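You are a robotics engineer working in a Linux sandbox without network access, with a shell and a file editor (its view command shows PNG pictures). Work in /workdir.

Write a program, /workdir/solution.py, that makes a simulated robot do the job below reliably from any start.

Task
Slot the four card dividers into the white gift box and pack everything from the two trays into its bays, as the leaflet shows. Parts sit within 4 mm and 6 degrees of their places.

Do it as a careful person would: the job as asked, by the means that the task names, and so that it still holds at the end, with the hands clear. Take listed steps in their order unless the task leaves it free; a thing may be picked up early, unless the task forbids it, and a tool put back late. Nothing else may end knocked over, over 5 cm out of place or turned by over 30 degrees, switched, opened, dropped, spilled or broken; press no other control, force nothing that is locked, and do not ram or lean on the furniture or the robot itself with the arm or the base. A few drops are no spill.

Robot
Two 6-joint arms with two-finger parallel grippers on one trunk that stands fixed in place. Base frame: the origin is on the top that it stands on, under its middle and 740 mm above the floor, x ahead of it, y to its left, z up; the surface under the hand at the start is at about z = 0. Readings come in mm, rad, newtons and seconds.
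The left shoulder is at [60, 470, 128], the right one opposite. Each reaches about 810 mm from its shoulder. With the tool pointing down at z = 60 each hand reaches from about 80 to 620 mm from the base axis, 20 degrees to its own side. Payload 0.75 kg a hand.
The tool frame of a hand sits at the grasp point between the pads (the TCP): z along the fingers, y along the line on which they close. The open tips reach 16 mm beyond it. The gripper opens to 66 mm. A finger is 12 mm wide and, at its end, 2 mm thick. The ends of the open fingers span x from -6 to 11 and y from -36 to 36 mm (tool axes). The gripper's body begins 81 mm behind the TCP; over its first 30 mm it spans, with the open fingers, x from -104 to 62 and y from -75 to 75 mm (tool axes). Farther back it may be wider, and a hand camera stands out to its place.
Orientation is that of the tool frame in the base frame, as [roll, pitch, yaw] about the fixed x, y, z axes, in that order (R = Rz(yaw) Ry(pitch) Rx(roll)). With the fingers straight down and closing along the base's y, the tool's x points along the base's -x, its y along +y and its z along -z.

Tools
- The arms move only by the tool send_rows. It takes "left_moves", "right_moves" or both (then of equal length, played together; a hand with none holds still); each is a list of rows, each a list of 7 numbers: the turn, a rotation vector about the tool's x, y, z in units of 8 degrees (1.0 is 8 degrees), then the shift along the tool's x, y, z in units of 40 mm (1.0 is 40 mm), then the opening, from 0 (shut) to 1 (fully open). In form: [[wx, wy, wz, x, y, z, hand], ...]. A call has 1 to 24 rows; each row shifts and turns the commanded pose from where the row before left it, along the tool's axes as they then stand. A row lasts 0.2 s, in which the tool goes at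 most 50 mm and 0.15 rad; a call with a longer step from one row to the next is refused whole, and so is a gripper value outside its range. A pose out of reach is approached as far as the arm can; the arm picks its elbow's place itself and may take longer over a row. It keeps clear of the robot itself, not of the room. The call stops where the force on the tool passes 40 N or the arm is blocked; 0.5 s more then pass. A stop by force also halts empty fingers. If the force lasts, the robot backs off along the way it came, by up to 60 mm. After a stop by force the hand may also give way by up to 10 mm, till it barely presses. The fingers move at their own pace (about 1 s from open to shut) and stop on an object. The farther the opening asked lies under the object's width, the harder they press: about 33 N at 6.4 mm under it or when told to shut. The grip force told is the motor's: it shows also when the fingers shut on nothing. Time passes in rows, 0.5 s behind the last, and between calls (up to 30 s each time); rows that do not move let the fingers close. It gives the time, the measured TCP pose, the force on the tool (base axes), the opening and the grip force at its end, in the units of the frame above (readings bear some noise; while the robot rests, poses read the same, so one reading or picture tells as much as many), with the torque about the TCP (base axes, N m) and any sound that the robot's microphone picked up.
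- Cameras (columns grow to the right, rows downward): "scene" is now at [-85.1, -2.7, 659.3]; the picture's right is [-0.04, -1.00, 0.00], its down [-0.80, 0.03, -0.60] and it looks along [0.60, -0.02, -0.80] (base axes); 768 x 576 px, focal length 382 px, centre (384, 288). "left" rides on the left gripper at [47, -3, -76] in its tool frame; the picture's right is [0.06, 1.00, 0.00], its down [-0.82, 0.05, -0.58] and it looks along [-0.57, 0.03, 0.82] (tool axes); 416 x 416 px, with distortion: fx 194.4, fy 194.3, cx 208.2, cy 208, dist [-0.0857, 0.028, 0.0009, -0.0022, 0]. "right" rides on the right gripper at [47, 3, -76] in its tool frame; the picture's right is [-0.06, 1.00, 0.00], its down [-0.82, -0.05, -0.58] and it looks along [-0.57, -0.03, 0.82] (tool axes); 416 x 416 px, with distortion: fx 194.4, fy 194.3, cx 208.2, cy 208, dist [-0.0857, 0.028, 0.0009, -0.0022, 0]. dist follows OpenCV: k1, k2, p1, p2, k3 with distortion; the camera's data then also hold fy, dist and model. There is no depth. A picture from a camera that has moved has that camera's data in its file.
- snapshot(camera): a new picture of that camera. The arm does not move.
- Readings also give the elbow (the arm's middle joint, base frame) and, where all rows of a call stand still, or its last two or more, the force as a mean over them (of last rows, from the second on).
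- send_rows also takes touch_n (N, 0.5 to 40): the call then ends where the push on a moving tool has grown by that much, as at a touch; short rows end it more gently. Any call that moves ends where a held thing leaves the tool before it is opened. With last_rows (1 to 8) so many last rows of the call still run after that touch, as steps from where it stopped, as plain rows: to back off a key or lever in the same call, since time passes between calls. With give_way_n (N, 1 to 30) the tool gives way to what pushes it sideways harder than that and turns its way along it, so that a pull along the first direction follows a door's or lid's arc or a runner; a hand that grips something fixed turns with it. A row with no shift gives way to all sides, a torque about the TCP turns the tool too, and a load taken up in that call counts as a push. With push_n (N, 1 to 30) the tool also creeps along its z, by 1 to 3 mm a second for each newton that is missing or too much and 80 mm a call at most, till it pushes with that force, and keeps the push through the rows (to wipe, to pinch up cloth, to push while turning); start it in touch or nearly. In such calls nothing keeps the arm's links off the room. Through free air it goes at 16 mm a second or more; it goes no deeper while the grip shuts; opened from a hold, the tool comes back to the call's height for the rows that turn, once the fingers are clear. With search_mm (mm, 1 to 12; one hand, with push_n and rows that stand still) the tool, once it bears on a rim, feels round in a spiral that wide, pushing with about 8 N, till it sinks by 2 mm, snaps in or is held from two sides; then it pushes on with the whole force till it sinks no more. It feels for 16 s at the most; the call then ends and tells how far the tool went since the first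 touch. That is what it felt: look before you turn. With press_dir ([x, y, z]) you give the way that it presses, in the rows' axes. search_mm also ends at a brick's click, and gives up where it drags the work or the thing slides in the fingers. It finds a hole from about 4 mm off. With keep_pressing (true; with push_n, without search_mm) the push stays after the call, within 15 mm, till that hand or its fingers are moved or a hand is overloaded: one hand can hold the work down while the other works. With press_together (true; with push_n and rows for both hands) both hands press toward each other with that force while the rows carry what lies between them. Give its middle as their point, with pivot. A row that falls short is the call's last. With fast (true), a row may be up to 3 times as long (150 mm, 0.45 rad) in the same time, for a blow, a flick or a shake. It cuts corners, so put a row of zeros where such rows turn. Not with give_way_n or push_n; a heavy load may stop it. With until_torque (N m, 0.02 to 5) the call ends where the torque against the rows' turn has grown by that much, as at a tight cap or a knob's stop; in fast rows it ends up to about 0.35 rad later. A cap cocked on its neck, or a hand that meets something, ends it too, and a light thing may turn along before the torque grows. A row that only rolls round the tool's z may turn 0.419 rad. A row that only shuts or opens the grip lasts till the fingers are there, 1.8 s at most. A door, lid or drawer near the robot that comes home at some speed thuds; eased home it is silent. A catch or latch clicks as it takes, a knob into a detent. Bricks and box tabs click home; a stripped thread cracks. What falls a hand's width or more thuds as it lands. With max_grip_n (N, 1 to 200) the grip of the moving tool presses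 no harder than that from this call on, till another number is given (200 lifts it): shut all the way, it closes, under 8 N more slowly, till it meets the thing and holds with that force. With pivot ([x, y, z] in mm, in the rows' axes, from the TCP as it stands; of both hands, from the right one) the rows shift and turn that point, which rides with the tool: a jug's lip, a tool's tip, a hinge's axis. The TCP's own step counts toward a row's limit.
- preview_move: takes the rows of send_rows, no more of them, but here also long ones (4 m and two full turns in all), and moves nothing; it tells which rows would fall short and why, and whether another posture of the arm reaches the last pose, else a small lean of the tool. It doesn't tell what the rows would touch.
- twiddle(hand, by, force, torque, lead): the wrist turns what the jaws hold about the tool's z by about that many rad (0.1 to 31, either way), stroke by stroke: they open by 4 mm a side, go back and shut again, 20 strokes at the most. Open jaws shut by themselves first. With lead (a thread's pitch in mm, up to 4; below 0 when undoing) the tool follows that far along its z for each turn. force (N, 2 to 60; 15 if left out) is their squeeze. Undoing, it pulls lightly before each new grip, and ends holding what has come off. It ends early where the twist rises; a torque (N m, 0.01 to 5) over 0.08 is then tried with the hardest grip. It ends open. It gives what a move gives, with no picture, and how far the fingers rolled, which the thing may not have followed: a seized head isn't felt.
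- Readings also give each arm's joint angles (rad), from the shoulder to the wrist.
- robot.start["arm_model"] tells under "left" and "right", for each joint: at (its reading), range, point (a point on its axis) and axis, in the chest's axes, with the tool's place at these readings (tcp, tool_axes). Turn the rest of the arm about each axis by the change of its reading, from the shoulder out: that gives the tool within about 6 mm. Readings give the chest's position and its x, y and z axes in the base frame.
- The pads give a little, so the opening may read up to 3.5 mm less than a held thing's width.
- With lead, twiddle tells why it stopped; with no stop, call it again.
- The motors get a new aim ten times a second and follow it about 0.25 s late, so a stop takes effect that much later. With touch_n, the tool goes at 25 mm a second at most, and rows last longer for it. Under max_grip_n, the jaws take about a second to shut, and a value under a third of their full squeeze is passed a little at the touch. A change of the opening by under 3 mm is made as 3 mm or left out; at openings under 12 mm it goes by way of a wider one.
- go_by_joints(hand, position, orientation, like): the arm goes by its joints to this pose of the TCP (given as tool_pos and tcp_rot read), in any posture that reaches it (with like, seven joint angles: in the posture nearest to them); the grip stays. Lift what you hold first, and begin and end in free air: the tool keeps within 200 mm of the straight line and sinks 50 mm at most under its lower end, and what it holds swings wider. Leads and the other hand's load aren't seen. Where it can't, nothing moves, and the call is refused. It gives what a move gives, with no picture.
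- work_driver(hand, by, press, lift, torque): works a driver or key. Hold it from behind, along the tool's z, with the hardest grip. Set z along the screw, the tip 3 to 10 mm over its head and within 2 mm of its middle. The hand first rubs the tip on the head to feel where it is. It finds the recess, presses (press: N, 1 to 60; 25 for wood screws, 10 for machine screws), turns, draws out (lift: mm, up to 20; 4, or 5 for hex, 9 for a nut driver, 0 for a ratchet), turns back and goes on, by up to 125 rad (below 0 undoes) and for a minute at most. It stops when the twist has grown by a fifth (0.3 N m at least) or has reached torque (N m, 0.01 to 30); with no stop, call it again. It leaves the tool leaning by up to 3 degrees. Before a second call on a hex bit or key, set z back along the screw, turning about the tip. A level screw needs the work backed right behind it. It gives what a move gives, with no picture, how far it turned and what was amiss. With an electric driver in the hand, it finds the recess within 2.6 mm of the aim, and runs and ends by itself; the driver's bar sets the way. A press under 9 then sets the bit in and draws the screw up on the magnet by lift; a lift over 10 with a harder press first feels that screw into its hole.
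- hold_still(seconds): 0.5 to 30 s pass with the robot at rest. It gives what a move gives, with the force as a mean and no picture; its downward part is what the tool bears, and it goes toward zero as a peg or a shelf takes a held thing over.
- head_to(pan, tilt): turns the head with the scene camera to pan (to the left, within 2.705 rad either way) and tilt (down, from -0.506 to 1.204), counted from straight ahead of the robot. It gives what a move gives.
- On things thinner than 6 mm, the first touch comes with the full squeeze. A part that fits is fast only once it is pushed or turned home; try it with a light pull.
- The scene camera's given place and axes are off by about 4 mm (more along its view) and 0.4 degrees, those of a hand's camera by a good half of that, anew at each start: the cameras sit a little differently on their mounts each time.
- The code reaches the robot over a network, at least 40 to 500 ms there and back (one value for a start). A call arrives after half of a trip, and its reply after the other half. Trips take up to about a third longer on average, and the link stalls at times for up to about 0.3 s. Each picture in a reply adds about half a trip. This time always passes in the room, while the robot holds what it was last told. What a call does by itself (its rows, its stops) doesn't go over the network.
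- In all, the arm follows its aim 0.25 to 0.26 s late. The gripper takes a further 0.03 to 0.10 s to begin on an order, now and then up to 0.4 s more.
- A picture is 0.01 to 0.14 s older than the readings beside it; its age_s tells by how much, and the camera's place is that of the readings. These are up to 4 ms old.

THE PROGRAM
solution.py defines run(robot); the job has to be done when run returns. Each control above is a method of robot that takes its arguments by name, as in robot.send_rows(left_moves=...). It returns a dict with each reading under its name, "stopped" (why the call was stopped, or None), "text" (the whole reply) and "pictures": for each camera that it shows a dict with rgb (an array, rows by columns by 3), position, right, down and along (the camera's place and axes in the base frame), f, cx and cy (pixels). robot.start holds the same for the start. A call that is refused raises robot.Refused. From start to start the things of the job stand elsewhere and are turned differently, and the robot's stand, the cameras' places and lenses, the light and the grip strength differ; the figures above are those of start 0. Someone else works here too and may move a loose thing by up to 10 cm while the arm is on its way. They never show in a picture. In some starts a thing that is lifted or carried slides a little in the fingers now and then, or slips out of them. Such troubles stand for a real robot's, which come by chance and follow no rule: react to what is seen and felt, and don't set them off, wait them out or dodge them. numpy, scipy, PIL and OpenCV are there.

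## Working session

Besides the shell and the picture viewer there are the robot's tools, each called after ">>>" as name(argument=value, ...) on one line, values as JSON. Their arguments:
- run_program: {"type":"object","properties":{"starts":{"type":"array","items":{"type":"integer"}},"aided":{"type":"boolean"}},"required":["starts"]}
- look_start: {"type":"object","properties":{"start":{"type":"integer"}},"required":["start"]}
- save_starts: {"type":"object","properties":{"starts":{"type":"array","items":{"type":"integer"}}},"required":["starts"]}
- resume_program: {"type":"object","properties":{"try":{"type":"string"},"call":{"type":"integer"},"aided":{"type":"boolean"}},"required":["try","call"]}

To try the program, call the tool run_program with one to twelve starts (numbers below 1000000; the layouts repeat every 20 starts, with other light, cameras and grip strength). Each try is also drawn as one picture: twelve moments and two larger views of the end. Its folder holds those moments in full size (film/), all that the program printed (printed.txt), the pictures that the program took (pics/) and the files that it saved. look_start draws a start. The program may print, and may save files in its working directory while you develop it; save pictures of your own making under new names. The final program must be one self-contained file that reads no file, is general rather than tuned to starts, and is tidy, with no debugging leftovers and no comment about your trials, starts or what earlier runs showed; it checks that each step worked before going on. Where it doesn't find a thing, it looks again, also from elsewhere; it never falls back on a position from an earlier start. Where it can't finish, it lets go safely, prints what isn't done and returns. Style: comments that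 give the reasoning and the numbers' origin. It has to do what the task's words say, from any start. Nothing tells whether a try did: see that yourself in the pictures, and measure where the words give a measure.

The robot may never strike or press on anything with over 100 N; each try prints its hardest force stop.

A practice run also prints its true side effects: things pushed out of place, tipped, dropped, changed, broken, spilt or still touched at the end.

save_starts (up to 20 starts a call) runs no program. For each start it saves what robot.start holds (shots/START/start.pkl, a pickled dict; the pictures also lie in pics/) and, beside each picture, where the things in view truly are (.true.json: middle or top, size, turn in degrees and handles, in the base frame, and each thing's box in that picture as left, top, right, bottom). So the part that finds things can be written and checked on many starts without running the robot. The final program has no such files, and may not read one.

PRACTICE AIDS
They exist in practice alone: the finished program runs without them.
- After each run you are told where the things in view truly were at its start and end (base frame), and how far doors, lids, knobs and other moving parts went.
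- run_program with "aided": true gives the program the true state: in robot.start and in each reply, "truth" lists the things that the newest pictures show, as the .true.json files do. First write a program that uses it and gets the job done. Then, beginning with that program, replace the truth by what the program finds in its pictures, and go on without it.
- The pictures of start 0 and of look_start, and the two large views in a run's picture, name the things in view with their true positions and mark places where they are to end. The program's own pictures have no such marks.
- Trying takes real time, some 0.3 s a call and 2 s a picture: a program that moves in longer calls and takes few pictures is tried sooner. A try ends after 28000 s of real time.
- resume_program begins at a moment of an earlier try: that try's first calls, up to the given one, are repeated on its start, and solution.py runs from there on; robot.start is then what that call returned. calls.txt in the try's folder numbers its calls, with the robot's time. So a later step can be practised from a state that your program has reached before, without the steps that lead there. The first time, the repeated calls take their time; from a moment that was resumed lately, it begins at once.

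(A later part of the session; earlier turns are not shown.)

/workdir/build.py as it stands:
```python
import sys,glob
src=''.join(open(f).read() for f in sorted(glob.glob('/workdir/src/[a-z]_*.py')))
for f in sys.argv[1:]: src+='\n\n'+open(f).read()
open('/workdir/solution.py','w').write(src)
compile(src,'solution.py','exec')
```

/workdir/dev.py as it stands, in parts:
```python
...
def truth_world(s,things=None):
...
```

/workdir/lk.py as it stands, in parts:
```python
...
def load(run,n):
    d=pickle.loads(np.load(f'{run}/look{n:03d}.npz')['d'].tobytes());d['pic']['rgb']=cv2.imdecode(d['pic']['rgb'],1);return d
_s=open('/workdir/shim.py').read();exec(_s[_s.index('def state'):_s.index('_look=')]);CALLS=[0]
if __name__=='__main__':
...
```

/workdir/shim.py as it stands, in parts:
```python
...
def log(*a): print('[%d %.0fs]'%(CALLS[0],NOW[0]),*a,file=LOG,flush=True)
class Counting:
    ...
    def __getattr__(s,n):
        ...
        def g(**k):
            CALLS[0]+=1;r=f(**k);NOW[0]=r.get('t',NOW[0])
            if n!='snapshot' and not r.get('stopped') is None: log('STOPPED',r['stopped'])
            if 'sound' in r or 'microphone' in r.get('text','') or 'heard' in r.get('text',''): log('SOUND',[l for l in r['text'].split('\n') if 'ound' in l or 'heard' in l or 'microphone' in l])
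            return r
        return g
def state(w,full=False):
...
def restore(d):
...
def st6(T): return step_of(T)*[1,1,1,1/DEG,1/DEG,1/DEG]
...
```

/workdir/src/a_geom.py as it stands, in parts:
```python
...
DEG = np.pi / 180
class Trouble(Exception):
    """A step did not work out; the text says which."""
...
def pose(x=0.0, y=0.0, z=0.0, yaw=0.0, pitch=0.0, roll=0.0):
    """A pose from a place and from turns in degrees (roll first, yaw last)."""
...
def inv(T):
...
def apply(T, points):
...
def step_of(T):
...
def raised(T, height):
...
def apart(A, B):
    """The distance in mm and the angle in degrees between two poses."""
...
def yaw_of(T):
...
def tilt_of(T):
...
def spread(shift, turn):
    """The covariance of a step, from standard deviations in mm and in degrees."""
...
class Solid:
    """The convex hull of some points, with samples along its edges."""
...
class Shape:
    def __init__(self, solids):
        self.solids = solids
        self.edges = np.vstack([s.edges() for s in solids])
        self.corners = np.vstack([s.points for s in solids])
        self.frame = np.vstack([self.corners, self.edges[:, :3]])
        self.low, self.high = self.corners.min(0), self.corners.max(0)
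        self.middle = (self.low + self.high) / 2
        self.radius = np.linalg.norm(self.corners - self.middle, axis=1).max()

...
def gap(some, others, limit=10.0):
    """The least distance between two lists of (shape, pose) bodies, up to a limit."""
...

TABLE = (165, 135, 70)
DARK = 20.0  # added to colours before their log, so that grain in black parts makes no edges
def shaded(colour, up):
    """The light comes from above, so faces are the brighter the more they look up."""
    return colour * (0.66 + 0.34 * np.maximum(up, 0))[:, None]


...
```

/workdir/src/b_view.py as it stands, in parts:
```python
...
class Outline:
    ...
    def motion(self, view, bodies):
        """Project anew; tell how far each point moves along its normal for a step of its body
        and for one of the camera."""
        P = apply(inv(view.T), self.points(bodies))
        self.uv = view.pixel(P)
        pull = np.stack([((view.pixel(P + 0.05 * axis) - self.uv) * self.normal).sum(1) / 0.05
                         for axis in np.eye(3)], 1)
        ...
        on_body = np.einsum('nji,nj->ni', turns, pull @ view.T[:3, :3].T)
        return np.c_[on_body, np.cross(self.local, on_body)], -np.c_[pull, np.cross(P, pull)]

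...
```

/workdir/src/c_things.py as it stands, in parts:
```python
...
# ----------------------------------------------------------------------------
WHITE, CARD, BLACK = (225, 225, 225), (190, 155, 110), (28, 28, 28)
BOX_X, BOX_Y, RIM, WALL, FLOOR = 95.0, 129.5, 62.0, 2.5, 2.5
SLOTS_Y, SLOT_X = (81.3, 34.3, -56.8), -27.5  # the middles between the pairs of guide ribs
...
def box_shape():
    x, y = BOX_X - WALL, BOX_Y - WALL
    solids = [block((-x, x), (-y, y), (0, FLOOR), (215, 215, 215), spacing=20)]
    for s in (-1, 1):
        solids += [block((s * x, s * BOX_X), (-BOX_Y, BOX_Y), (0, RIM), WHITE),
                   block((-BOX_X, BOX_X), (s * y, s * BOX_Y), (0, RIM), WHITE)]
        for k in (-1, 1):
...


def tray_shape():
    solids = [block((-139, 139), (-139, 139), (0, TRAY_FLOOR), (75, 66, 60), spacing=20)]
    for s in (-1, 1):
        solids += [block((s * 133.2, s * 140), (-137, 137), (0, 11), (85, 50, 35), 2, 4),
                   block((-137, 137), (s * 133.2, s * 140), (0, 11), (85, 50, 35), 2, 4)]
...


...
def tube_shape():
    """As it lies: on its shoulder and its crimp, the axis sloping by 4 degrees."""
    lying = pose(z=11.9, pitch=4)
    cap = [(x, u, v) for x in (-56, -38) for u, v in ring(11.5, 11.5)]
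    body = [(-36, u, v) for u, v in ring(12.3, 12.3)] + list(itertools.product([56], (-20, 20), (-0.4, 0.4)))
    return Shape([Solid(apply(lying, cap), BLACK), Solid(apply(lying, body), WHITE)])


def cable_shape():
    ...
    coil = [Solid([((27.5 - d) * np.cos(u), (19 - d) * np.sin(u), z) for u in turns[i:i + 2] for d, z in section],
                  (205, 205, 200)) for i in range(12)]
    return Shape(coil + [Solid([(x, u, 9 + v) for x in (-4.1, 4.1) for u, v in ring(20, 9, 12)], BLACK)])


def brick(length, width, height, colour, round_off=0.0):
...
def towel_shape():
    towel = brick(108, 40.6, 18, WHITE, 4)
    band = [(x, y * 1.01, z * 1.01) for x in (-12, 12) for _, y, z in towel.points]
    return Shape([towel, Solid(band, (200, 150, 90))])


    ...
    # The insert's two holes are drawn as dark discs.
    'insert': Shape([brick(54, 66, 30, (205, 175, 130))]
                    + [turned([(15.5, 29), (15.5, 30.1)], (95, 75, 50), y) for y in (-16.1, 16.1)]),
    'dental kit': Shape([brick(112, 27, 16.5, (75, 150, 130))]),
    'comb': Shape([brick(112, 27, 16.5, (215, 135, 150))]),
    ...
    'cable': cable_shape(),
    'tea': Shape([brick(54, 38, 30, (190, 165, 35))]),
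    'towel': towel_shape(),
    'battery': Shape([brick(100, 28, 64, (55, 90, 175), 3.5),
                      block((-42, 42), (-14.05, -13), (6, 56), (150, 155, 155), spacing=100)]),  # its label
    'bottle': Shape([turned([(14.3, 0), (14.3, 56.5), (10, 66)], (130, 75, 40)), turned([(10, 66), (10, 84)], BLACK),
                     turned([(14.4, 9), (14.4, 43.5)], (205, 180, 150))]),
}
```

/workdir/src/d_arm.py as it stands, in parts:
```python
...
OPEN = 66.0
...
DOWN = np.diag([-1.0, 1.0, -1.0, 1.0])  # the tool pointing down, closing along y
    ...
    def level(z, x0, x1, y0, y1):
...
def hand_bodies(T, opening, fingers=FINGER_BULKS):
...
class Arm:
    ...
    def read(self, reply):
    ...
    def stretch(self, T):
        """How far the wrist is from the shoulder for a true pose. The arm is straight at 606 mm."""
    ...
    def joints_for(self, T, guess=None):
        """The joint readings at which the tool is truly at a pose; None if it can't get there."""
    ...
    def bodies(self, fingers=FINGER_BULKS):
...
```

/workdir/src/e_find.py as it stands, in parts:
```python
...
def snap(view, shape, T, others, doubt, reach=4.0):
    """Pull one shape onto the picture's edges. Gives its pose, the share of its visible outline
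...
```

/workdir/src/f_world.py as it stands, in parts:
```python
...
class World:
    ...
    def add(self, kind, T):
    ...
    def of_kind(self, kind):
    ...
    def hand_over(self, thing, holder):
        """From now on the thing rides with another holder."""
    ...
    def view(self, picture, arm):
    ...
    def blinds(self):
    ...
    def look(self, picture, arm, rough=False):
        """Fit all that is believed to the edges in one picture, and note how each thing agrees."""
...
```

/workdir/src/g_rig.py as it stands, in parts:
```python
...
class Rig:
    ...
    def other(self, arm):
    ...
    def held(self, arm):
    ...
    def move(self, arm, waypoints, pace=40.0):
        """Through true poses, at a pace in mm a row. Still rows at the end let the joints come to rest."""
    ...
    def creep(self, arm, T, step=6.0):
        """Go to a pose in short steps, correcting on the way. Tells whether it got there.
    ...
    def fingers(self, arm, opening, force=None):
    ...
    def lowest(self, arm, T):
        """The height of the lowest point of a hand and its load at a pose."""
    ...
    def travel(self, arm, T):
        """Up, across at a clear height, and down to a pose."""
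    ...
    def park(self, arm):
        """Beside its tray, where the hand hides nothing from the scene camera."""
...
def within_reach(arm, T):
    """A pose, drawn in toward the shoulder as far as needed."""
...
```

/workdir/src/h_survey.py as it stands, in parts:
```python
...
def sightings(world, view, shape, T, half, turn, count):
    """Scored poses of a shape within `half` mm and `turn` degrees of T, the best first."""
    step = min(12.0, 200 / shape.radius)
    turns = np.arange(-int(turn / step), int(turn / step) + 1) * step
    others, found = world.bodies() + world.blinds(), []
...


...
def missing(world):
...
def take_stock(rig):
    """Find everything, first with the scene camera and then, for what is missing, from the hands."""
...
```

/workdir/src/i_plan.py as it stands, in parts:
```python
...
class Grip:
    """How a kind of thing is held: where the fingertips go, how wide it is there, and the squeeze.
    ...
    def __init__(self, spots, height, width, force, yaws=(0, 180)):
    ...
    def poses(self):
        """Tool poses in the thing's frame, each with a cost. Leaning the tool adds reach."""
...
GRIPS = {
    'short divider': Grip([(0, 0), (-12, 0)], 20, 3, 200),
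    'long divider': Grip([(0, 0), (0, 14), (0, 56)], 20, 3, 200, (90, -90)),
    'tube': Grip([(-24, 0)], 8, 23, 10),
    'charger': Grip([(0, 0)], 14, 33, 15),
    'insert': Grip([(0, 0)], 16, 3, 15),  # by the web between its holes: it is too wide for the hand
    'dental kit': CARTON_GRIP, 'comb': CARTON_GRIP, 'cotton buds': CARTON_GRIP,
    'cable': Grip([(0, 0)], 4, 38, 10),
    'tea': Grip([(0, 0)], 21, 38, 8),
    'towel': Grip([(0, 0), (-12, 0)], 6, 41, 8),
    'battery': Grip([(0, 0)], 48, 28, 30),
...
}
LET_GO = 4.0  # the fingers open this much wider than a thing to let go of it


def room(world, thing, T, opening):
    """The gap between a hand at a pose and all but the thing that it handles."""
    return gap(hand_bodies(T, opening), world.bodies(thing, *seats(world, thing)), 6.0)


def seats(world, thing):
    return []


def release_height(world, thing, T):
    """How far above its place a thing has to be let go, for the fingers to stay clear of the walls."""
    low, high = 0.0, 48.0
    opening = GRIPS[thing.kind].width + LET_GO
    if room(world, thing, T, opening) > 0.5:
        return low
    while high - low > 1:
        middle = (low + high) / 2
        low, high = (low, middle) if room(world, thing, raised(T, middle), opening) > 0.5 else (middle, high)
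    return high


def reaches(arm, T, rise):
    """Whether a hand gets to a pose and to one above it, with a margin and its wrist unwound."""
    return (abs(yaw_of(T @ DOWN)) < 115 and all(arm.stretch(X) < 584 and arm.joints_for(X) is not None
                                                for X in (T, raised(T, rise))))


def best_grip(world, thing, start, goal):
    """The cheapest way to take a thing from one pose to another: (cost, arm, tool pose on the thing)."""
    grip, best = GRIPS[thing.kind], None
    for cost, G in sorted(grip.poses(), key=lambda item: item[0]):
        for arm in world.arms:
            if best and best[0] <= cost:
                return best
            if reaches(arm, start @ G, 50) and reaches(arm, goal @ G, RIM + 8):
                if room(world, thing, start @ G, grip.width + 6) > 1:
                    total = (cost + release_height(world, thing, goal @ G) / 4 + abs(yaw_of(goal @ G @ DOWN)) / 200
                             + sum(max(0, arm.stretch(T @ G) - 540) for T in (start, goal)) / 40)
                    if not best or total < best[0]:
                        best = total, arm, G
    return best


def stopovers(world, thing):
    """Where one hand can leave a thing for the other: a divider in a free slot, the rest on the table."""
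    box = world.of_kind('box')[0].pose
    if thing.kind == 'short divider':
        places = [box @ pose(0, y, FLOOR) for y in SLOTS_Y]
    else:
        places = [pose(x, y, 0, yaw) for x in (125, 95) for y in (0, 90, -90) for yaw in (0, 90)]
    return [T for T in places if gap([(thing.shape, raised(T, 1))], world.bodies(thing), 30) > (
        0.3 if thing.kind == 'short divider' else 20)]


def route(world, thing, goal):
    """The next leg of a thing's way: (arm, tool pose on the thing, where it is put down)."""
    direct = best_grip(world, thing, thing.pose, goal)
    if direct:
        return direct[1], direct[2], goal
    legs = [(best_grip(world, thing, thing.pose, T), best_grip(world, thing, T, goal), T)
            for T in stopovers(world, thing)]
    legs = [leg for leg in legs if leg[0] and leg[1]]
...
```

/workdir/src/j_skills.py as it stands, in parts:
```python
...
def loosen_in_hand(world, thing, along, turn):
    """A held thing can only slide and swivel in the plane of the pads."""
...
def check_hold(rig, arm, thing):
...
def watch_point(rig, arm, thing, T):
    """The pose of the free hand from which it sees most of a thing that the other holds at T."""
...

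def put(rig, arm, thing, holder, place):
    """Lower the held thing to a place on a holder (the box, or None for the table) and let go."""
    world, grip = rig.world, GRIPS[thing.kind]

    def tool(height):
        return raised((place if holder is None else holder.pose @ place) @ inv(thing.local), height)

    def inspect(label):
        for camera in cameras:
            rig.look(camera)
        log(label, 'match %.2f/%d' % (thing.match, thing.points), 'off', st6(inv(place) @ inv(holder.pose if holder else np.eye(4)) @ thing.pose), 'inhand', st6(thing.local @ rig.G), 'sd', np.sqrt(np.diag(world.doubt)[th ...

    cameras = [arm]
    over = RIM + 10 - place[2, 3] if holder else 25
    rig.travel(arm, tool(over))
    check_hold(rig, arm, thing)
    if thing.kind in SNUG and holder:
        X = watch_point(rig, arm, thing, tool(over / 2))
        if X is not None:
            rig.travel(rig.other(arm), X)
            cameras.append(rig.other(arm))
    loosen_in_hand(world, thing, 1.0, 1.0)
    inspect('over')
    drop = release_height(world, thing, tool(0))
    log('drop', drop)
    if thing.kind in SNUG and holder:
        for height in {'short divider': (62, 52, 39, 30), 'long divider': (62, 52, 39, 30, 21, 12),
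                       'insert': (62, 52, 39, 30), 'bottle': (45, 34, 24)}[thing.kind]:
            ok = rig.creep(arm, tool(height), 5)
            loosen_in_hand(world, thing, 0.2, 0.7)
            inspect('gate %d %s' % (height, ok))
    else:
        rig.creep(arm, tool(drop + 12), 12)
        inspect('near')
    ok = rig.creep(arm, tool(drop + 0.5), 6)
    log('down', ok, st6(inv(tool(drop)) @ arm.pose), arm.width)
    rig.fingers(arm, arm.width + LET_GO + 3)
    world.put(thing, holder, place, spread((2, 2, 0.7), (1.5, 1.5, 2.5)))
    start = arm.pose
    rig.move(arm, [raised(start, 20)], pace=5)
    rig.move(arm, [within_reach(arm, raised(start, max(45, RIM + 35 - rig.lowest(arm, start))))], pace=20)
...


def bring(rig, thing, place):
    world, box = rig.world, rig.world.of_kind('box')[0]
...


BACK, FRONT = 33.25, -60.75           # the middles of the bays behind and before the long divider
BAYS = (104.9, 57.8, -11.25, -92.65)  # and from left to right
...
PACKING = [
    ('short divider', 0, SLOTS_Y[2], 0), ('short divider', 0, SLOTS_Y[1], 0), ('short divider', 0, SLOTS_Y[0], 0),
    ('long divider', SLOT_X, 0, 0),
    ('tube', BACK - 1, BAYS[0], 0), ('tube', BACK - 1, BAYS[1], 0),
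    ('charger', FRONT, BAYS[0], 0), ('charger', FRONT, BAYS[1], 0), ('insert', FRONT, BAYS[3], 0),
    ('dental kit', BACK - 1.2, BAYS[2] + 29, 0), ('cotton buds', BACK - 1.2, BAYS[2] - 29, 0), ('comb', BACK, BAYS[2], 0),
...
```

```bash
cd /workdir && cat > t24.py <<'EOF'
"""replay recorded looks with the present code; mean match by kind"""
from lk import *
import collections
D=collections.defaultdict(list);F=[]
for run in sorted(glob.glob('runs/'+sys.argv[1]+'*')):
  N=len(glob.glob(run+'/look*.npz'));tints={}
  for n in range(12,N,int(sys.argv[2])):
    d=load(run,n);w=restore(d['before']);arm={x.side:x for x in w.arms}.get(d['arm'])
    w.look(d['pic'],arm);tn=w.tints[arm];w=restore(d['before']);arm={x.side:x for x in w.arms}.get(d['arm']);w.tints[arm]=tn
    v=w.look(d['pic'],arm);F.append(v.fit.mean())
    for t in w.things:
        if t.points>30: D[t.kind,'hand' if isinstance(t.holder,Arm) else 'in' if t.holder else 'out'].append(t.match)
print('fit %.3f'%np.mean(F),' | '.join('%s %s %.2f/%.2f'%(k[0][:6],k[1],np.mean(v),np.percentile(v,5)) for k,v in sorted(D.items()) if len(v)>3))
EOF
python3 t24.py 015 5
python3 - <<'EOF'
import re
p='/workdir/src/c_things.py';s=open(p).read()
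s=s.replace("WHITE, CARD, BLACK = (225, 225, 225), (190, 155, 110), (28, 28, 28)","WHITE, CARD, BLACK = (235, 230, 220), (215, 185, 140), (45, 43, 40)")
s=s.replace("(215, 215, 215), spacing=20","(205, 198, 185), spacing=20").replace("95.0, 129.5, 62.0, 2.5, 2.5","95.0, 129.5, 62.0, 2.5, 4.0")
s=s.replace("(75, 66, 60), spacing=20","(98, 88, 78), spacing=20").replace("(85, 50, 35), 2, 4","(92, 64, 45), 2, 4")
s=s.replace("(205, 205, 200)","(205, 198, 180)").replace("Solid(band, (200, 150, 90))","Solid(band, (210, 168, 110))").replace("brick(108, 40.6, 18, WHITE, 4)","brick(108, 40.6, 18, (255, 250, 240), 4)")
s=s.replace("(205, 175, 130))]","(215, 188, 140))]").replace("(75, 150, 130)","(88, 150, 130)").replace("(190, 165, 35)","(220, 195, 50)").replace("(55, 90, 175), 3.5","(58, 95, 172), 3.5").replace("(150, 155, 155)","(175, 178, 175)")
s=s.replace("(130, 75, 40)","(145, 82, 40)").replace("(205, 180, 150))]","(230, 200, 150))]")
open(p,'w').write(s)
p='/workdir/src/a_geom.py';s=open(p).read()
s=s.replace("TABLE = (165, 135, 70)","TABLE = (175, 143, 80)").replace("(0.66 + 0.34 *","(0.55 + 0.45 *")
open(p,'w').write(s)
EOF
python3 t24.py 015 5; python3 t19.py runs/009_start* | cut -c1-420
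```

```text
fit 0.685 batter in 0.57/0.32 | batter out 0.89/0.78 | bottle hand 0.46/0.37 | bottle in 0.64/0.46 | bottle out 0.67/0.66 | box out 0.70/0.54 | cable in 0.45/0.32 | cable out 0.63/0.49 | charge hand 0.75/0.70 | charge in 0.71/0.35 | comb in 0.73/0.58 | cotton in 0.68/0.44 | dental in 0.64/0.18 | insert hand 0.59/0.47 | insert in 0.83/0.72 | insert out 0.87/0.74 | long d hand 0.59/0.53 | long d in 0.69/0.39 | long d out 0.80/0.65 | short  hand 0.58/0.50 | short  in 0.60/0.42 | tea in 0.66/0.49 | towel in 0.86/0.74 | towel out 0.84/0.69 | tray out 0.74/0.43 | tube hand 0.24/0.08 | tube in 0.60/0.33 | tube out 0.77/0.76
fit 0.696 batter in 0.63/0.38 | batter out 0.81/0.57 | bottle hand 0.44/0.36 | bottle in 0.73/0.53 | bottle out 0.70/0.66 | box out 0.68/0.43 | cable in 0.47/0.33 | cable out 0.67/0.57 | charge hand 0.73/0.68 | charge in 0.72/0.34 | comb in 0.73/0.57 | cotton in 0.68/0.40 | dental in 0.66/0.27 | insert hand 0.62/0.50 | insert in 0.84/0.74 | insert out 0.87/0.75 | long d hand 0.67/0.61 | long d in 0.74/0.40 | long d out 0.80/0.66 | short  hand 0.59/0.50 | short  in 0.68/0.51 | tea in 0.76/0.60 | towel in 0.87/0.77 | towel out 0.87/0.78 | tray out 0.77/0.51 | tube hand 0.30/0.11 | tube in 0.67/0.43 | tube out 0.76/0.75
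0 6.4s missing [] box 0.00/0.79 tray 0.00/0.91 tray 0.00/0.94 dent 1.41/0.96 cott 1.39/0.96 tea 1.34/0.96 comb 1.34/0.93 long 1.29/0.93 shor 1.29/0.86 shor 1.29/0.83 shor 1.29/0.88 inse 1.29/0.95 towe 1.26/0.97 char 1.23/0.98 batt 1.22/0.92 tube 1.22/0.93 char 1.21/0.98 tube 1.21/0.90 towe 1.17/0.87 batt 1.15/0.92 bott 1.15/0.90 bott 1.08/0.84 cabl 0.86/0.74
1 6.4s missing [] box 0.00/0.75 tray 0.00/0.85 tray 0.00/0.88 cott 1.40/0.94 dent 1.38/0.92 inse 1.35/0.94 comb 1.34/0.94 tea 1.30/0.94 char 1.28/0.98 char 1.26/0.95 batt 1.25/0.93 tube 1.22/0.93 tube 1.20/0.92 towe 1.20/0.88 long 1.19/0.94 shor 1.19/0.79 shor 1.19/0.86 shor 1.19/0.88 batt 1.11/0.85 bott 1.11/0.88 bott 1.09/0.84 towe 1.06/0.78 cabl 0.98/0.80
2 6.4s missing [] box 0.00/0.71 tray 0.00/0.86 tray 0.00/0.87 dent 1.39/0.93 cott 1.35/0.92 comb 1.33/0.91 inse 1.31/0.92 tea 1.29/0.92 batt 1.24/0.93 long 1.22/0.89 shor 1.22/0.78 shor 1.22/0.76 shor 1.22/0.79 towe 1.22/0.95 char 1.20/0.94 char 1.18/0.96 tube 1.18/0.92 tube 1.13/0.88 bott 1.08/0.87 batt 1.07/0.84 bott 1.04/0.78 towe 0.99/0.71 cabl 0.76/0.63
3 6.2s missing [] box 0.00/0.71 tray 0.00/0.72 tray 0.00/0.87 dent 1.37/0.96 tea 1.34/0.94 comb 1.33/0.96 inse 1.31/0.92 cott 1.30/0.97 towe 1.24/0.96 char 1.24/0.94 tube 1.24/0.92 long 1.23/0.93 shor 1.23/0.81 shor 1.23/0.80 shor 1.23/0.84 tube 1.22/0.91 batt 1.21/0.96 char 1.21/0.97 bott 1.12/0.90 bott 1.08/0.85 towe 1.06/0.78 batt 1.03/0.84 cabl 0.83/0.71 BAD 5 6Traceback (most recent call last):
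  File "/workdir/t19.py", line 4, in <module>
    d=pickle.load(open(f+'/park.pkl','rb'));s=int(f.split('start')[1])%20
                  ~~~~^^^^^^^^^^^^^^^^^^^^
FileNotFoundError: [Errno 2] No such file or directory: 'runs/009_start4/park.pkl'
```

```bash
cd /workdir && python3 - <<'EOF'
p='/workdir/src/c_things.py';s=open(p).read()
s=s.replace("(-BOX_Y, BOX_Y), (0, RIM), WHITE)","(-BOX_Y, BOX_Y), (0, RIM), BOARD)").replace("(s * y, s * BOX_Y), (0, RIM), WHITE)","(s * y, s * BOX_Y), (0, RIM), BOARD)")
s=s.replace("WHITE, CARD, BLACK = (235, 230, 220), (215, 185, 140), (45, 43, 40)","WHITE, BOARD, CARD, BLACK = (235, 230, 220), (255, 246, 230), (215, 185, 140), (45, 43, 40)")
open(p,'w').write(s)

p='/workdir/src/b_view.py';s=open(p).read()
s=s.replace("""        return np.c_[on_body, np.cross(self.local, on_body)], -np.c_[pull, np.cross(P, pull)]""",
"""        by_turn = np.cross(self.local, on_body)
        by_turn[np.array([shape.is_round for shape, _ in bodies])[self.body], 2] = 0
        return np.c_[on_body, by_turn], -np.c_[pull, np.cross(P, pull)]""")
open(p,'w').write(s)
p='/workdir/src/a_geom.py';s=open(p).read()
s=s.replace("""    def __init__(self, solids):
        self.solids = solids
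""","""    def __init__(self, solids, is_round=False):
        self.solids, self.is_round = solids, is_round  # a round shape doesn't show a turn about its z
""")
open(p,'w').write(s)
p='/workdir/src/c_things.py';s=open(p).read()
s=s.replace("(230, 200, 150))]),","(230, 200, 150))], is_round=True),")
open(p,'w').write(s)
p='/workdir/src/h_survey.py';s=open(p).read()
s=s.replace("    step = min(12.0, 200 / shape.radius)\n","    step = 360.0 if shape.is_round else min(12.0, 200 / shape.radius)\n")
open(p,'w').write(s)

p='/workdir/src/i_plan.py';s=open(p).read()
a=s.index("LET_GO = ");b=s.index("def reaches")
s=s[:a]+'''LET_GO = 4.0  # the fingers open this much wider than a thing to let go of it
SNUG = ('short divider', 'long divider', 'insert', 'bottle')  # these have about 1 mm of play in their places


def room(world, thing, T, opening):
    """The gap between a hand at a pose and all but the thing that it handles."""
    return gap(hand_bodies(T, opening), world.bodies(thing), 6.0)


def release_height(world, thing, T):
    """How far above a pose the hand has to stay, for its fingers to be clear of the walls."""
    low, high = 0.0, 48.0
    opening = GRIPS[thing.kind].width + LET_GO
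    if room(world, thing, T, opening) > 0.3:
        return low
    while high - low > 1:
        middle = (low + high) / 2
        low, high = (low, middle) if room(world, thing, raised(T, middle), opening) > 0.3 else (middle, high)
    return high


def tipped(shape, roll, pitch):
    """A shape's pose when it is tipped up about an edge of its underside."""
    edge = pose(np.sign(pitch) * shape.high[0], -np.sign(roll) * shape.high[1])
    T = edge @ pose(pitch=pitch, roll=roll) @ inv(edge)
    return raised(T, -apply(T, shape.corners)[:, 2].min())


def landing(world, arm, thing, T):
    """The pose, relative to its place T, in which a held thing is best let go.

    The fingers are wedges, too thick for the gaps beside most things. Leaning away from a wall
    makes room for them, and a thing that already rests on one edge sinks flat without wandering.
    """
    shape, others = thing.shape, world.bodies(thing)
    # Half of the angle at which the thing would topple, and no more than the slope of a finger's back.
    most = np.minimum(20, np.arctan2(shape.high[:2], shape.middle[2]) / DEG / 2)
    options = []
    for roll, pitch in itertools.product((0, -4, 4, -8, 8, -12, 12, -16, 16, -20, 20), (0, -6, 6, -12, 12, -18, 18)):
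        if abs(pitch) <= most[0] and abs(roll) <= most[1] and (thing.kind not in SNUG or roll == pitch == 0):
            X = tipped(shape, roll, pitch)
            options.append((0.5 * (apply(X, shape.middle)[2] - shape.middle[2]) + (abs(roll) + abs(pitch)) / 10, X))
    best = np.inf, None
    for cost, X in sorted(options, key=lambda item: item[0]):
        if cost >= best[0]:
            break
        tool = T @ X @ inv(thing.local)
        height = release_height(world, thing, tool)
        if cost + height < best[0] and (cost == 0 or reaches(arm, raised(tool, height), RIM + 8 - height) and all(
                gap([(shape, raised(T @ X, height + more))], others, 1.0) > 0.5 for more in (1, 12, 24, 36))):
            best = cost + height, raised(X, height)
    return best[1]


'''+s[b:]
s=s.replace("'charger': Grip([(0, 0)], 14, 33, 15)","'charger': Grip([(0, 0)], 16, 33, 15)").replace("'towel': Grip([(0, 0), (-12, 0)], 6, 41, 8)","'towel': Grip([(0, 0), (-12, 0)], 8, 41, 8)").replace("'cable': Grip([(0, 0)], 4, 38, 10)","'cable': Grip([(0, 0)], 6, 38, 10)")
open(p,'w').write(s)
EOF
cat > t20.py <<'EOF'
from dev import *
for s in map(int,sys.argv[1:]):
    st=pickle.load(open(f'shots/{s}/start.pkl','rb'));w=World(st)
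    for k,T in truth_world(s): w.add(k,T)
    box=w.of_kind('box')[0];done=[];out=[];t0=time.time()
    for kind,x,y,z in PACKING:
        th=min((t for t in w.of_kind(kind) if t not in done),key=lambda t:apart(t.pose,box.pose)[0]);goal=box.pose@pose(x,y,FLOOR+z);o=kind[:4]
        for i in range(3):
            try: arm,G,T=route(w,th,goal)
            except Trouble as e: o+=' FAIL';th.local=goal;break
            e=Rotation.from_matrix((G@DOWN)[:3,:3]).as_euler('xyz',degrees=True)
            th.local=inv(G);th.holder=arm;X=landing(w,arm,th,T);th.holder=None;r=Rotation.from_matrix(X[:3,:3]).as_euler('xyz',degrees=True)
            o+=' %s%d'%(arm.side[0],round(e[1]))
            if abs(X[2,3])>0.5: o+='(%.0f,%.0f,h%.0f,c%.0f)'%(r[0],r[1],apply(X,th.shape.corners)[:,2].min(),apply(X,th.shape.middle)[2]-th.shape.middle[2])
            th.local=T
            if T is goal:break
        done.append(th);out.append(o)
    print(s,box.pose[:2,3],'%.0fs'%(time.time()-t0),'|'.join(out[4:]))
EOF
sed -i "s/^SNUG = .*//" src/j_skills.py; python3 t20.py 0 2 7 19
```

```text
0 [377. -21.] 20s tube r0(0,0,h0,c-2) l0(8,0,h22,c20)|tube r-16(0,0,h17,c15)|char l0(8,0,h22,c24)|char l0(0,0,h16,c16)|inse l0 r0|dent r-16(20,0,h0,c4)|cott r0(-4,-6,h21,c28)|comb r-8(4,6,h3,c10)|cabl l0(0,0,h31,c30)|tea r0(-8,0,h0,c2)|towe r-16(16,0,h0,c4)|towe r-8(0,6,h8,c13)|batt l0 r0(-4,0,h0,c1)|batt l0 r0(-4,0,h0,c1)|bott r0|bott r0
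2 [323. -42.] 17s tube r-24(8,0,h27,c25)|tube r0(0,0,h13,c10)|char l0(8,0,h22,c24)|char l0(0,0,h16,c16)|inse l0 r0|dent r0(16,0,h1,c4)|cott r0(-16,0,h1,c4)|comb r0(0,6,h3,c9)|cabl l0(8,-12,h21,c25)|tea r0(-8,0,h0,c2)|towe r0(12,0,h0,c3)|towe r0(0,12,h3,c13)|batt l0 r0(-4,0,h0,c1)|batt l0 r0(-4,0,h0,c1)|bott r0|bott r0
7 [340. -36.] 20s tube r0(0,0,h0,c-2) l0(8,0,h22,c20)|tube r-8(0,0,h14,c12)|char l0(8,0,h22,c24)|char l0(0,0,h16,c16)|inse l0 r0|dent r0(16,0,h1,c4)|cott r0(-16,0,h1,c4)|comb r0(0,6,h3,c9)|cabl l0(4,-6,h28,c30)|tea r0(-8,0,h0,c2)|towe r0(12,0,h0,c3)|towe r0(0,12,h3,c13)|batt l0 r0(-4,0,h0,c1)|batt l0 r0(-4,0,h0,c1)|bott r0|bott r0
19 [378. -17.] 22s tube r0(0,0,h0,c-2) l0(8,0,h22,c20)|tube r0(0,0,h0,c-2) l0(0,0,h13,c10)|char l0(8,0,h22,c24)|char l0(0,0,h16,c16)|inse l0 r0|dent r-16(20,0,h0,c4)|cott r0(-4,-6,h21,c28)|comb r-8(0,6,h3,c9)|cabl l0(12,-12,h13,c18)|tea r0(-8,0,h0,c2)|towe r-16(16,0,h0,c4)|towe r0(0,-18,h0,c15)|batt l0 r0(-4,0,h0,c1)|batt l0 r0(-4,0,h0,c1)|bott r0|bott r0
```

```bash
cd /workdir && python3 - <<'EOF'
p='/workdir/src/c_things.py';s=open(p).read()
s=s.replace("the axis sloping by 4 degrees","the axis sloping by 5.7 degrees").replace("pose(z=11.9, pitch=4)","pose(z=8.6, pitch=5.7)").replace("(-20, 20), (-0.4, 0.4)","(-19.5, 19.5), (-0.4, 0.4)")
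open(p,'w').write(s)
p='/workdir/src/i_plan.py';s=open(p).read()
a=s.index("def release_height");b=s.index("def stopovers")
s=s[:a]+'''def reaches(arm, T, rise):
    """Whether a hand gets to a pose and to one above it, with a margin and its wrist unwound."""
    return (abs(yaw_of(T @ DOWN)) < 115 and all(arm.stretch(X) < 584 for X in (T, raised(T, rise)))
            and all(arm.joints_for(X) is not None for X in (T, raised(T, rise))))


def release_height(world, thing, T, most):
    """How far above a pose the hand has to stay for its fingers to be clear; None if over `most`."""
    def clear(height):
        return room(world, thing, raised(T, height), GRIPS[thing.kind].width + LET_GO) > 0.3

    low, high = 0.0, most
    if not clear(high):
        return None
    if clear(low):
        return low
    while high - low > 1:
        middle = (low + high) / 2
        low, high = (low, middle) if clear(middle) else (middle, high)
    return high


def tippings(thing):
    """A thing's poses when tipped up about an edge of its underside, the slightest first, with a cost."""
    shape, options = thing.shape, []
    # Half of the angle at which the thing would topple, and no more than the slope of a finger's back.
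    most = np.minimum(20, np.arctan2(shape.high[:2], shape.middle[2]) / DEG / 2) * (thing.kind not in SNUG)
    for roll, pitch in itertools.product(range(-20, 21, 4), range(-15, 16, 5)):
        if abs(pitch) <= most[0] and abs(roll) <= most[1]:
            edge = pose(np.sign(pitch) * shape.high[0], -np.sign(roll) * shape.high[1])
            X = edge @ pose(pitch=pitch, roll=roll) @ inv(edge)
            X = raised(X, -apply(X, shape.corners)[:, 2].min())
            options.append(((apply(X, shape.middle)[2] - shape.middle[2]) / 2 + (abs(roll) + abs(pitch)) / 8, X))
    return sorted(options, key=lambda item: item[0])


def landing(world, arm, thing, G, T, limit=50.0):
    """The pose, relative to its place T, in which a thing held at G is best let go, and a cost.

    The fingers are wedges, too thick for the gaps beside most things. Leaning away from a wall
    makes room for them, and a thing that already rests on one edge sinks flat without wandering.
    The cost is the free fall that remains, in mm, and a little for the tipping.
    """
    others, best = world.bodies(thing), (limit, None)
    for cost, X in tippings(thing):
        tool = T @ X @ G
        height = release_height(world, thing, tool, best[0] - cost) if cost < best[0] - 1 else None
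        if height is not None and reaches(arm, raised(tool, height), RIM + 8 - height) and (tilt_of(X) < 1 or all(
                gap([(thing.shape, raised(T @ X, height + more))], others, 1.0) > 0.5 for more in (1, 12, 24, 36))):
            best = cost + height, raised(X, height)
    return best


def best_grip(world, thing, start, goal):
    """The cheapest way to take a thing from one pose to another: (cost, arm, tool pose on the thing)."""
    grip, best = GRIPS[thing.kind], None
    for cost, G in sorted(grip.poses(), key=lambda item: item[0]):
        for arm in world.arms:
            total = (cost + abs(yaw_of(goal @ G @ DOWN)) / 200
                     + sum(max(0, arm.stretch(T @ G) - 540) for T in (start, goal)) / 40)
            if ((not best or total < best[0]) and reaches(arm, start @ G, 50) and reaches(arm, goal @ G, RIM + 8)
                    and room(world, thing, start @ G, grip.width + 6) > 1):
                fall, X = landing(world, arm, thing, G, goal, 4 * (best[0] - total) if best else 50)
                if X is not None:
                    best = total + fall / 4, arm, G
    return best


'''+s[b:]
s=s.replace("'tube': Grip([(-24, 0)], 8, 23, 10)","'tube': Grip([(-24, 0)], 7, 23.5, 10)")
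open(p,'w').write(s)
EOF
sed -i 's/th.local=inv(G);th.holder=arm;X=landing(w,arm,th,T);th.holder=None;/X=landing(w,arm,th,G,T)[1];/' t20.py; python3 t20.py 0 2 7 19; python3 t24.py 015 5 | tr '|' '\n' | grep "tube\|box"
```

```text
0 [377. -21.] 28s tube r0 l-8(8,10,h8,c18)|tube r-24(12,15,h3,c18)|char l0(8,10,h19,c24)|char l0(0,0,h16,c16)|inse l0 r0|dent r-16(20,0,h0,c4)|cott r-16(-20,0,h0,c4)|comb r-8(4,5,h4,c10)|cabl l0(0,0,h31,c31)|tea r0(-8,0,h0,c2)|towe r-16(16,0,h0,c4)|towe r-8(-4,-15,h2,c16)|batt l0 r0(-4,0,h0,c1)|batt l0 r0(-4,0,h0,c1)|bott r0|bott r0
2 [323. -42.] 14s tube r-24(12,15,h3,c19)|tube r-16(0,10,h3,c10)|char l0(8,10,h19,c24)|char l0(0,0,h16,c16)|inse l0 r0|dent r0(16,0,h1,c4)|cott r0(-16,0,h1,c4)|comb r0(0,5,h4,c8)|cabl l0(8,-10,h21,c25)|tea r0(-8,0,h0,c2)|towe r0(12,0,h0,c3)|towe r0(0,-15,h2,c14)|batt l0 r0(-4,0,h0,c1)|batt l0 r0(-4,0,h0,c1)|bott r0|bott r0
7 [340. -36.] 26s tube r0 l-8(8,10,h8,c18)|tube r-24(0,15,h0,c12)|char l0(8,10,h19,c24)|char l0(0,0,h16,c16)|inse l0 r0|dent r0(16,0,h1,c4)|cott r0(-16,0,h1,c4)|comb r0(0,5,h4,c8)|cabl l-8(8,-10,h23,c27)|tea r0(-8,0,h0,c2)|towe r0(12,0,h0,c3)|towe r0(0,-15,h2,c14)|batt l0 r0(-4,0,h0,c1)|batt l0 r0(-4,0,h0,c1)|bott r0|bott r0
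19 [378. -17.] 33s tube r0 l-16(8,15,h1,c15)|tube r0 l-8(0,10,h1,c8)|char l0(8,10,h19,c24)|char l0(0,0,h16,c16)|inse l0 r0|dent r-16(20,0,h0,c4)|cott r-24(-20,0,h3,c7)|comb r-8(0,5,h4,c9)|cabl l0(12,-10,h10,c14)|tea r0(-8,0,h0,c2)|towe r-16(16,0,h0,c4)|towe r0(0,-15,h2,c14)|batt l0 r0(-4,0,h0,c1)|batt l0 r0(-4,0,h0,c1)|bott r0|bott r0
 box out 0.71/0.57 
 tube hand 0.26/0.08 
 tube in 0.43/0.30 
 tube out 0.55/0.36
```

```bash
cd /workdir && cat > t25.py <<'EOF'
from lk import *
R=[]
for run in sorted(glob.glob('runs/015*')):
  N=len(glob.glob(run+'/look*.npz'))
  for n in range(9,110):
    d=load(run,n);a=d['after'];a['doubt']=d['before']['doubt'];w=restore(a);arm={x.side:x for x in w.arms}.get(d['arm'])
    if arm is None: continue
    v=w.view(d['pic'],arm)
    for t in w.of_kind('tube'):
        if t.holder is None and t.points>70:
            T=pose(*t.pose[:2,3],level(w,t.pose),yaw_of(t.pose));others=w.bodies(t)+w.blinds()
            X,m,k=snap(v,t.shape,T,others,spread((1.5,1.5,3),(3,3,1.5)),6)
            print(run[-1],n,k,'%.2f'%m,st6(inv(T)@X) if 0 else step_of(inv(T)@X)*[1,1,1,57,57,57],(v.T[:3,3]-T[:3,3]).round())
EOF
python3 t25.py | awk 'NR%2==0'
```

```text
2 89 155 0.88 [ 0.1   0.02  2.14 -0.23 -0.71 -0.07] [-72.  69. 147.]
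2 90 136 0.83 [ 0.21  0.02  2.21 -0.75 -0.93  0.1 ] [-71.  69. 122.]
2 93 177 0.89 [ 0.65 -0.02  1.38 -0.33 -0.06 -0.01] [-70.   9. 189.]
2 95 196 0.85 [ 0.38  0.07  1.43  0.14 -0.76 -0.09] [-69.  -1. 123.]
2 100 198 0.87 [ 0.17  0.06  1.91  0.34 -0.84  0.08] [-82.   6. 117.]
5 74 120 0.77 [ 0.62 -0.23  1.69  0.73 -1.8  -0.02] [-313.   88.  163.]
5 78 121 0.75 [ 0.63 -0.23  1.62  0.66 -1.7  -0.06] [-312.   88.  164.]
5 82 121 0.74 [ 0.54 -0.17  1.67  0.79 -1.68 -0.11] [-312.   88.  164.]
5 86 121 0.73 [ 0.68 -0.21  1.61  0.67 -1.66 -0.08] [-312.   89.  164.]
5 89 167 0.86 [ 0.25  0.24  1.82  2.13 -0.93 -0.2 ] [-96.  70. 120.]
5 90 143 0.78 [ 0.1   0.41  2.35  1.08 -1.03 -0.03] [-95.  71.  93.]
5 94 191 0.85 [ 0.47 -0.05  1.27 -0.26 -1.28  0.2 ] [-68.   7. 145.]
```

```bash
cd /workdir && python3 - <<'EOF'
p='/workdir/src/c_things.py';s=open(p).read()
s=s.replace("sloping by 5.7 degrees","sloping by 4.7 degrees").replace("pose(z=8.6, pitch=5.7)","pose(z=10.3, pitch=4.7)")
open(p,'w').write(s)
p='/workdir/src/i_plan.py';s=open(p).read()
s=s.replace("X = raised(X, -apply(X, shape.corners)[:, 2].min())","X = raised(X, shape.low[2] - apply(X, shape.corners)[:, 2].min())")
s=s.replace("""        height = release_height(world, thing, tool, best[0] - cost) if cost < best[0] - 1 else None
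""","""        # A thing that falls while tipped lands on a corner, so there the fall counts for more.
        weight = 1 + cost / 10
        height = release_height(world, thing, tool, (best[0] - cost) / weight) if cost < best[0] - 1 else None
""").replace("best = cost + height, raised(X, height)","best = cost + weight * height, raised(X, height)")
s=s.replace("Grip([(-24, 0)], 7, 23.5, 10)","Grip([(-24, 0)], 7.5, 23.5, 10)")
open(p,'w').write(s)
p='/workdir/src/j_skills.py';s=open(p).read()
a=s.index("def put(");b=s.index("def bring")
s=s[:a]+'''def put(rig, arm, thing, holder, place):
    """Lower the held thing to a place on a holder (the box, or None for the table) and let go."""
    world, grip = rig.world, GRIPS[thing.kind]

    def goal():
        return place if holder is None else holder.pose @ place

    def tool(height):
        return raised(goal() @ release @ inv(thing.local), height)

    def inspect(label):
        for camera in cameras:
            rig.look(camera)
        log(label, 'match %.2f/%d' % (thing.match, thing.points), 'off', st6(inv(goal() @ release) @ thing.pose), 'inhand', st6(thing.local @ rig.G))

    cameras = [arm]
    release = landing(world, arm, thing, inv(thing.local), goal(), 70)[1]
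    if release is None:
        raise Trouble('there is no room for the %s' % thing.kind)
    fall = apply(release, thing.shape.corners)[:, 2].min()
    over = RIM + 10 - place[2, 3] - fall if holder else 25
    log('release', st6(release), 'fall %.1f' % fall)
    rig.travel(arm, tool(over))
    check_hold(rig, arm, thing)
    if thing.kind in SNUG and holder:
        X = watch_point(rig, arm, thing, tool(over / 2))
        if X is not None:
            rig.travel(rig.other(arm), X)
            cameras.append(rig.other(arm))
    loosen_in_hand(world, thing, 1.0, 1.0)
    inspect('over')
    if thing.kind in SNUG and holder:
        for height in {'short divider': (61, 51, 39, 30), 'long divider': (61, 51, 39, 30, 21, 12),
                       'insert': (61, 51, 39, 30), 'bottle': (44, 33, 24)}[thing.kind]:
            ok = rig.creep(arm, tool(height), 5)
            loosen_in_hand(world, thing, 0.2, 0.7)
            inspect('gate %d %s' % (height, ok))
    else:
        for height in (max(40 - fall - place[2, 3] + FLOOR, 22), 11) if holder else (11,):
            ok = rig.creep(arm, tool(height), 10)
            inspect('near %d %s' % (height, ok))
    ok = rig.creep(arm, tool(0.5), 6)
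    log('down', ok, st6(inv(goal() @ release) @ thing.pose), arm.width)
    rig.fingers(arm, arm.width + LET_GO + 1.5)
    world.put(thing, holder, place, spread((0.7, 0.7, 1.5), (0.7, 0.7, 0.4)) if thing.kind in SNUG and holder else spread((2.5, 2.5, 0.5), (1, 1, 2.5)))
    start = arm.pose
    rig.move(arm, [raised(start, 20)], pace=5)
    rig.move(arm, [within_reach(arm, raised(start, max(45, RIM + 35 - rig.lowest(arm, start))))], pace=20)
    rig.fingers(arm, OPEN)
    release = np.eye(4)
    inspect('placed')
    if len(cameras) > 1:
        rig.park(cameras[1])


'''+s[b:]
s=s.replace("('tube', BACK - 1, BAYS[0], 0), ('tube', BACK - 1, BAYS[1], 0)","('tube', BACK - 0.8, BAYS[0], 0), ('tube', BACK - 0.8, BAYS[1], 0)")
open(p,'w').write(s)
EOF
python3 t20.py 2 19
cat > x5.py <<'EOF'
def run(robot):
    rig=Rig(Counting(robot));w=rig.world
    take_stock(rig);log('missing',missing(w));done=[]
    box=w.of_kind('box')[0]
    for n,(kind,x,y,z) in enumerate(PACKING):
        pickle.dump(state(w,True),open('cp%02d.pkl'%n,'wb'));log('CHECKPOINT',n)
        thing=min((t for t in w.of_kind(kind) if t not in done),key=lambda t:apart(t.pose,box.pose)[0],default=None)
        if thing is None: continue
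        try: bring(rig,thing,pose(x,y,FLOOR+z))
        except Trouble as e:
            log('TROUBLE',e);print(n,e)
            for a in rig.arms:
                rig.look(a)
                if rig.held(a): w.hand_over(thing,None);thing.lost=True
                try:
                    rig.fingers(a,a.width+8)
                    rig.move(a,[within_reach(a,raised(a.pose,70))],10);rig.fingers(a,OPEN);rig.park(a)
                except Trouble as e: log('TROUBLE2',e)
            rig.look(None)
        done.append(thing)
    for a in rig.arms: rig.park(a)
    rig.look(None)
    for t in w.things:
        if t.holder is box: log('FINAL',t.kind,st6(t.local),'%.2f'%t.match)
EOF
python3 - <<'EOF'
p='/workdir/shim.py';s=open(p).read()
s=s.replace("""            if 'sound' in r or 'microphone' in r.get('text','') or 'heard' in r.get('text',''): log('SOUND',[l for l in r['text'].split('\\n') if 'ound' in l or 'heard' in l or 'microphone' in l])
""","""            odd={k:v for k,v in r.items() if k not in s.start and k not in('stopped','text','pictures')}
            if odd: log('ODD',odd)
            if CALLS[0] in (2,41): log('TEXT',repr(r['text']))
            if any(x in r.get('text','').lower() for x in('sound','heard','thud','click')): log('SOUND',[l for l in r['text'].split('\\n') if any(x in l.lower() for x in('sound','heard','thud','click'))])
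""")
open(p,'w').write(s)
EOF
python3 build.py shim.py x5.py
```

```text
2 [323. -42.] 13s tube r-24(8,5,h20,c22)|tube r0(0,0,h13,c12)|char l0(8,0,h22,c24)|char l0(0,0,h16,c16)|inse l0 r0|dent r0(16,0,h1,c4)|cott r0(-16,0,h1,c4)|comb r0(0,5,h4,c8)|cabl l-8(8,0,h24,c25)|tea r0(-8,0,h0,c2)|towe r0(12,0,h0,c3)|towe r0(-4,15,h0,c14)|batt l0 r0(-4,0,h0,c1)|batt l0 r0(-4,0,h0,c1)|bott r0|bott r0
19 [378. -17.] 34s tube r0 l0(8,0,h22,c21)|tube r0 l0(0,0,h13,c12)|char l0(8,0,h22,c24)|char l0(0,0,h16,c16)|inse l0 r0|dent r-16(20,0,h0,c4)|cott r-24(-20,0,h2,c6)|comb r-8(0,5,h4,c8)|cabl l0(12,-10,h10,c14)|tea r0(-8,0,h0,c2)|towe r-16(16,0,h0,c4)|towe r0(-4,-15,h1,c14)|batt l0 r0(-4,0,h0,c1)|batt l0 r0(-4,0,h0,c1)|bott r0|bott r0
```

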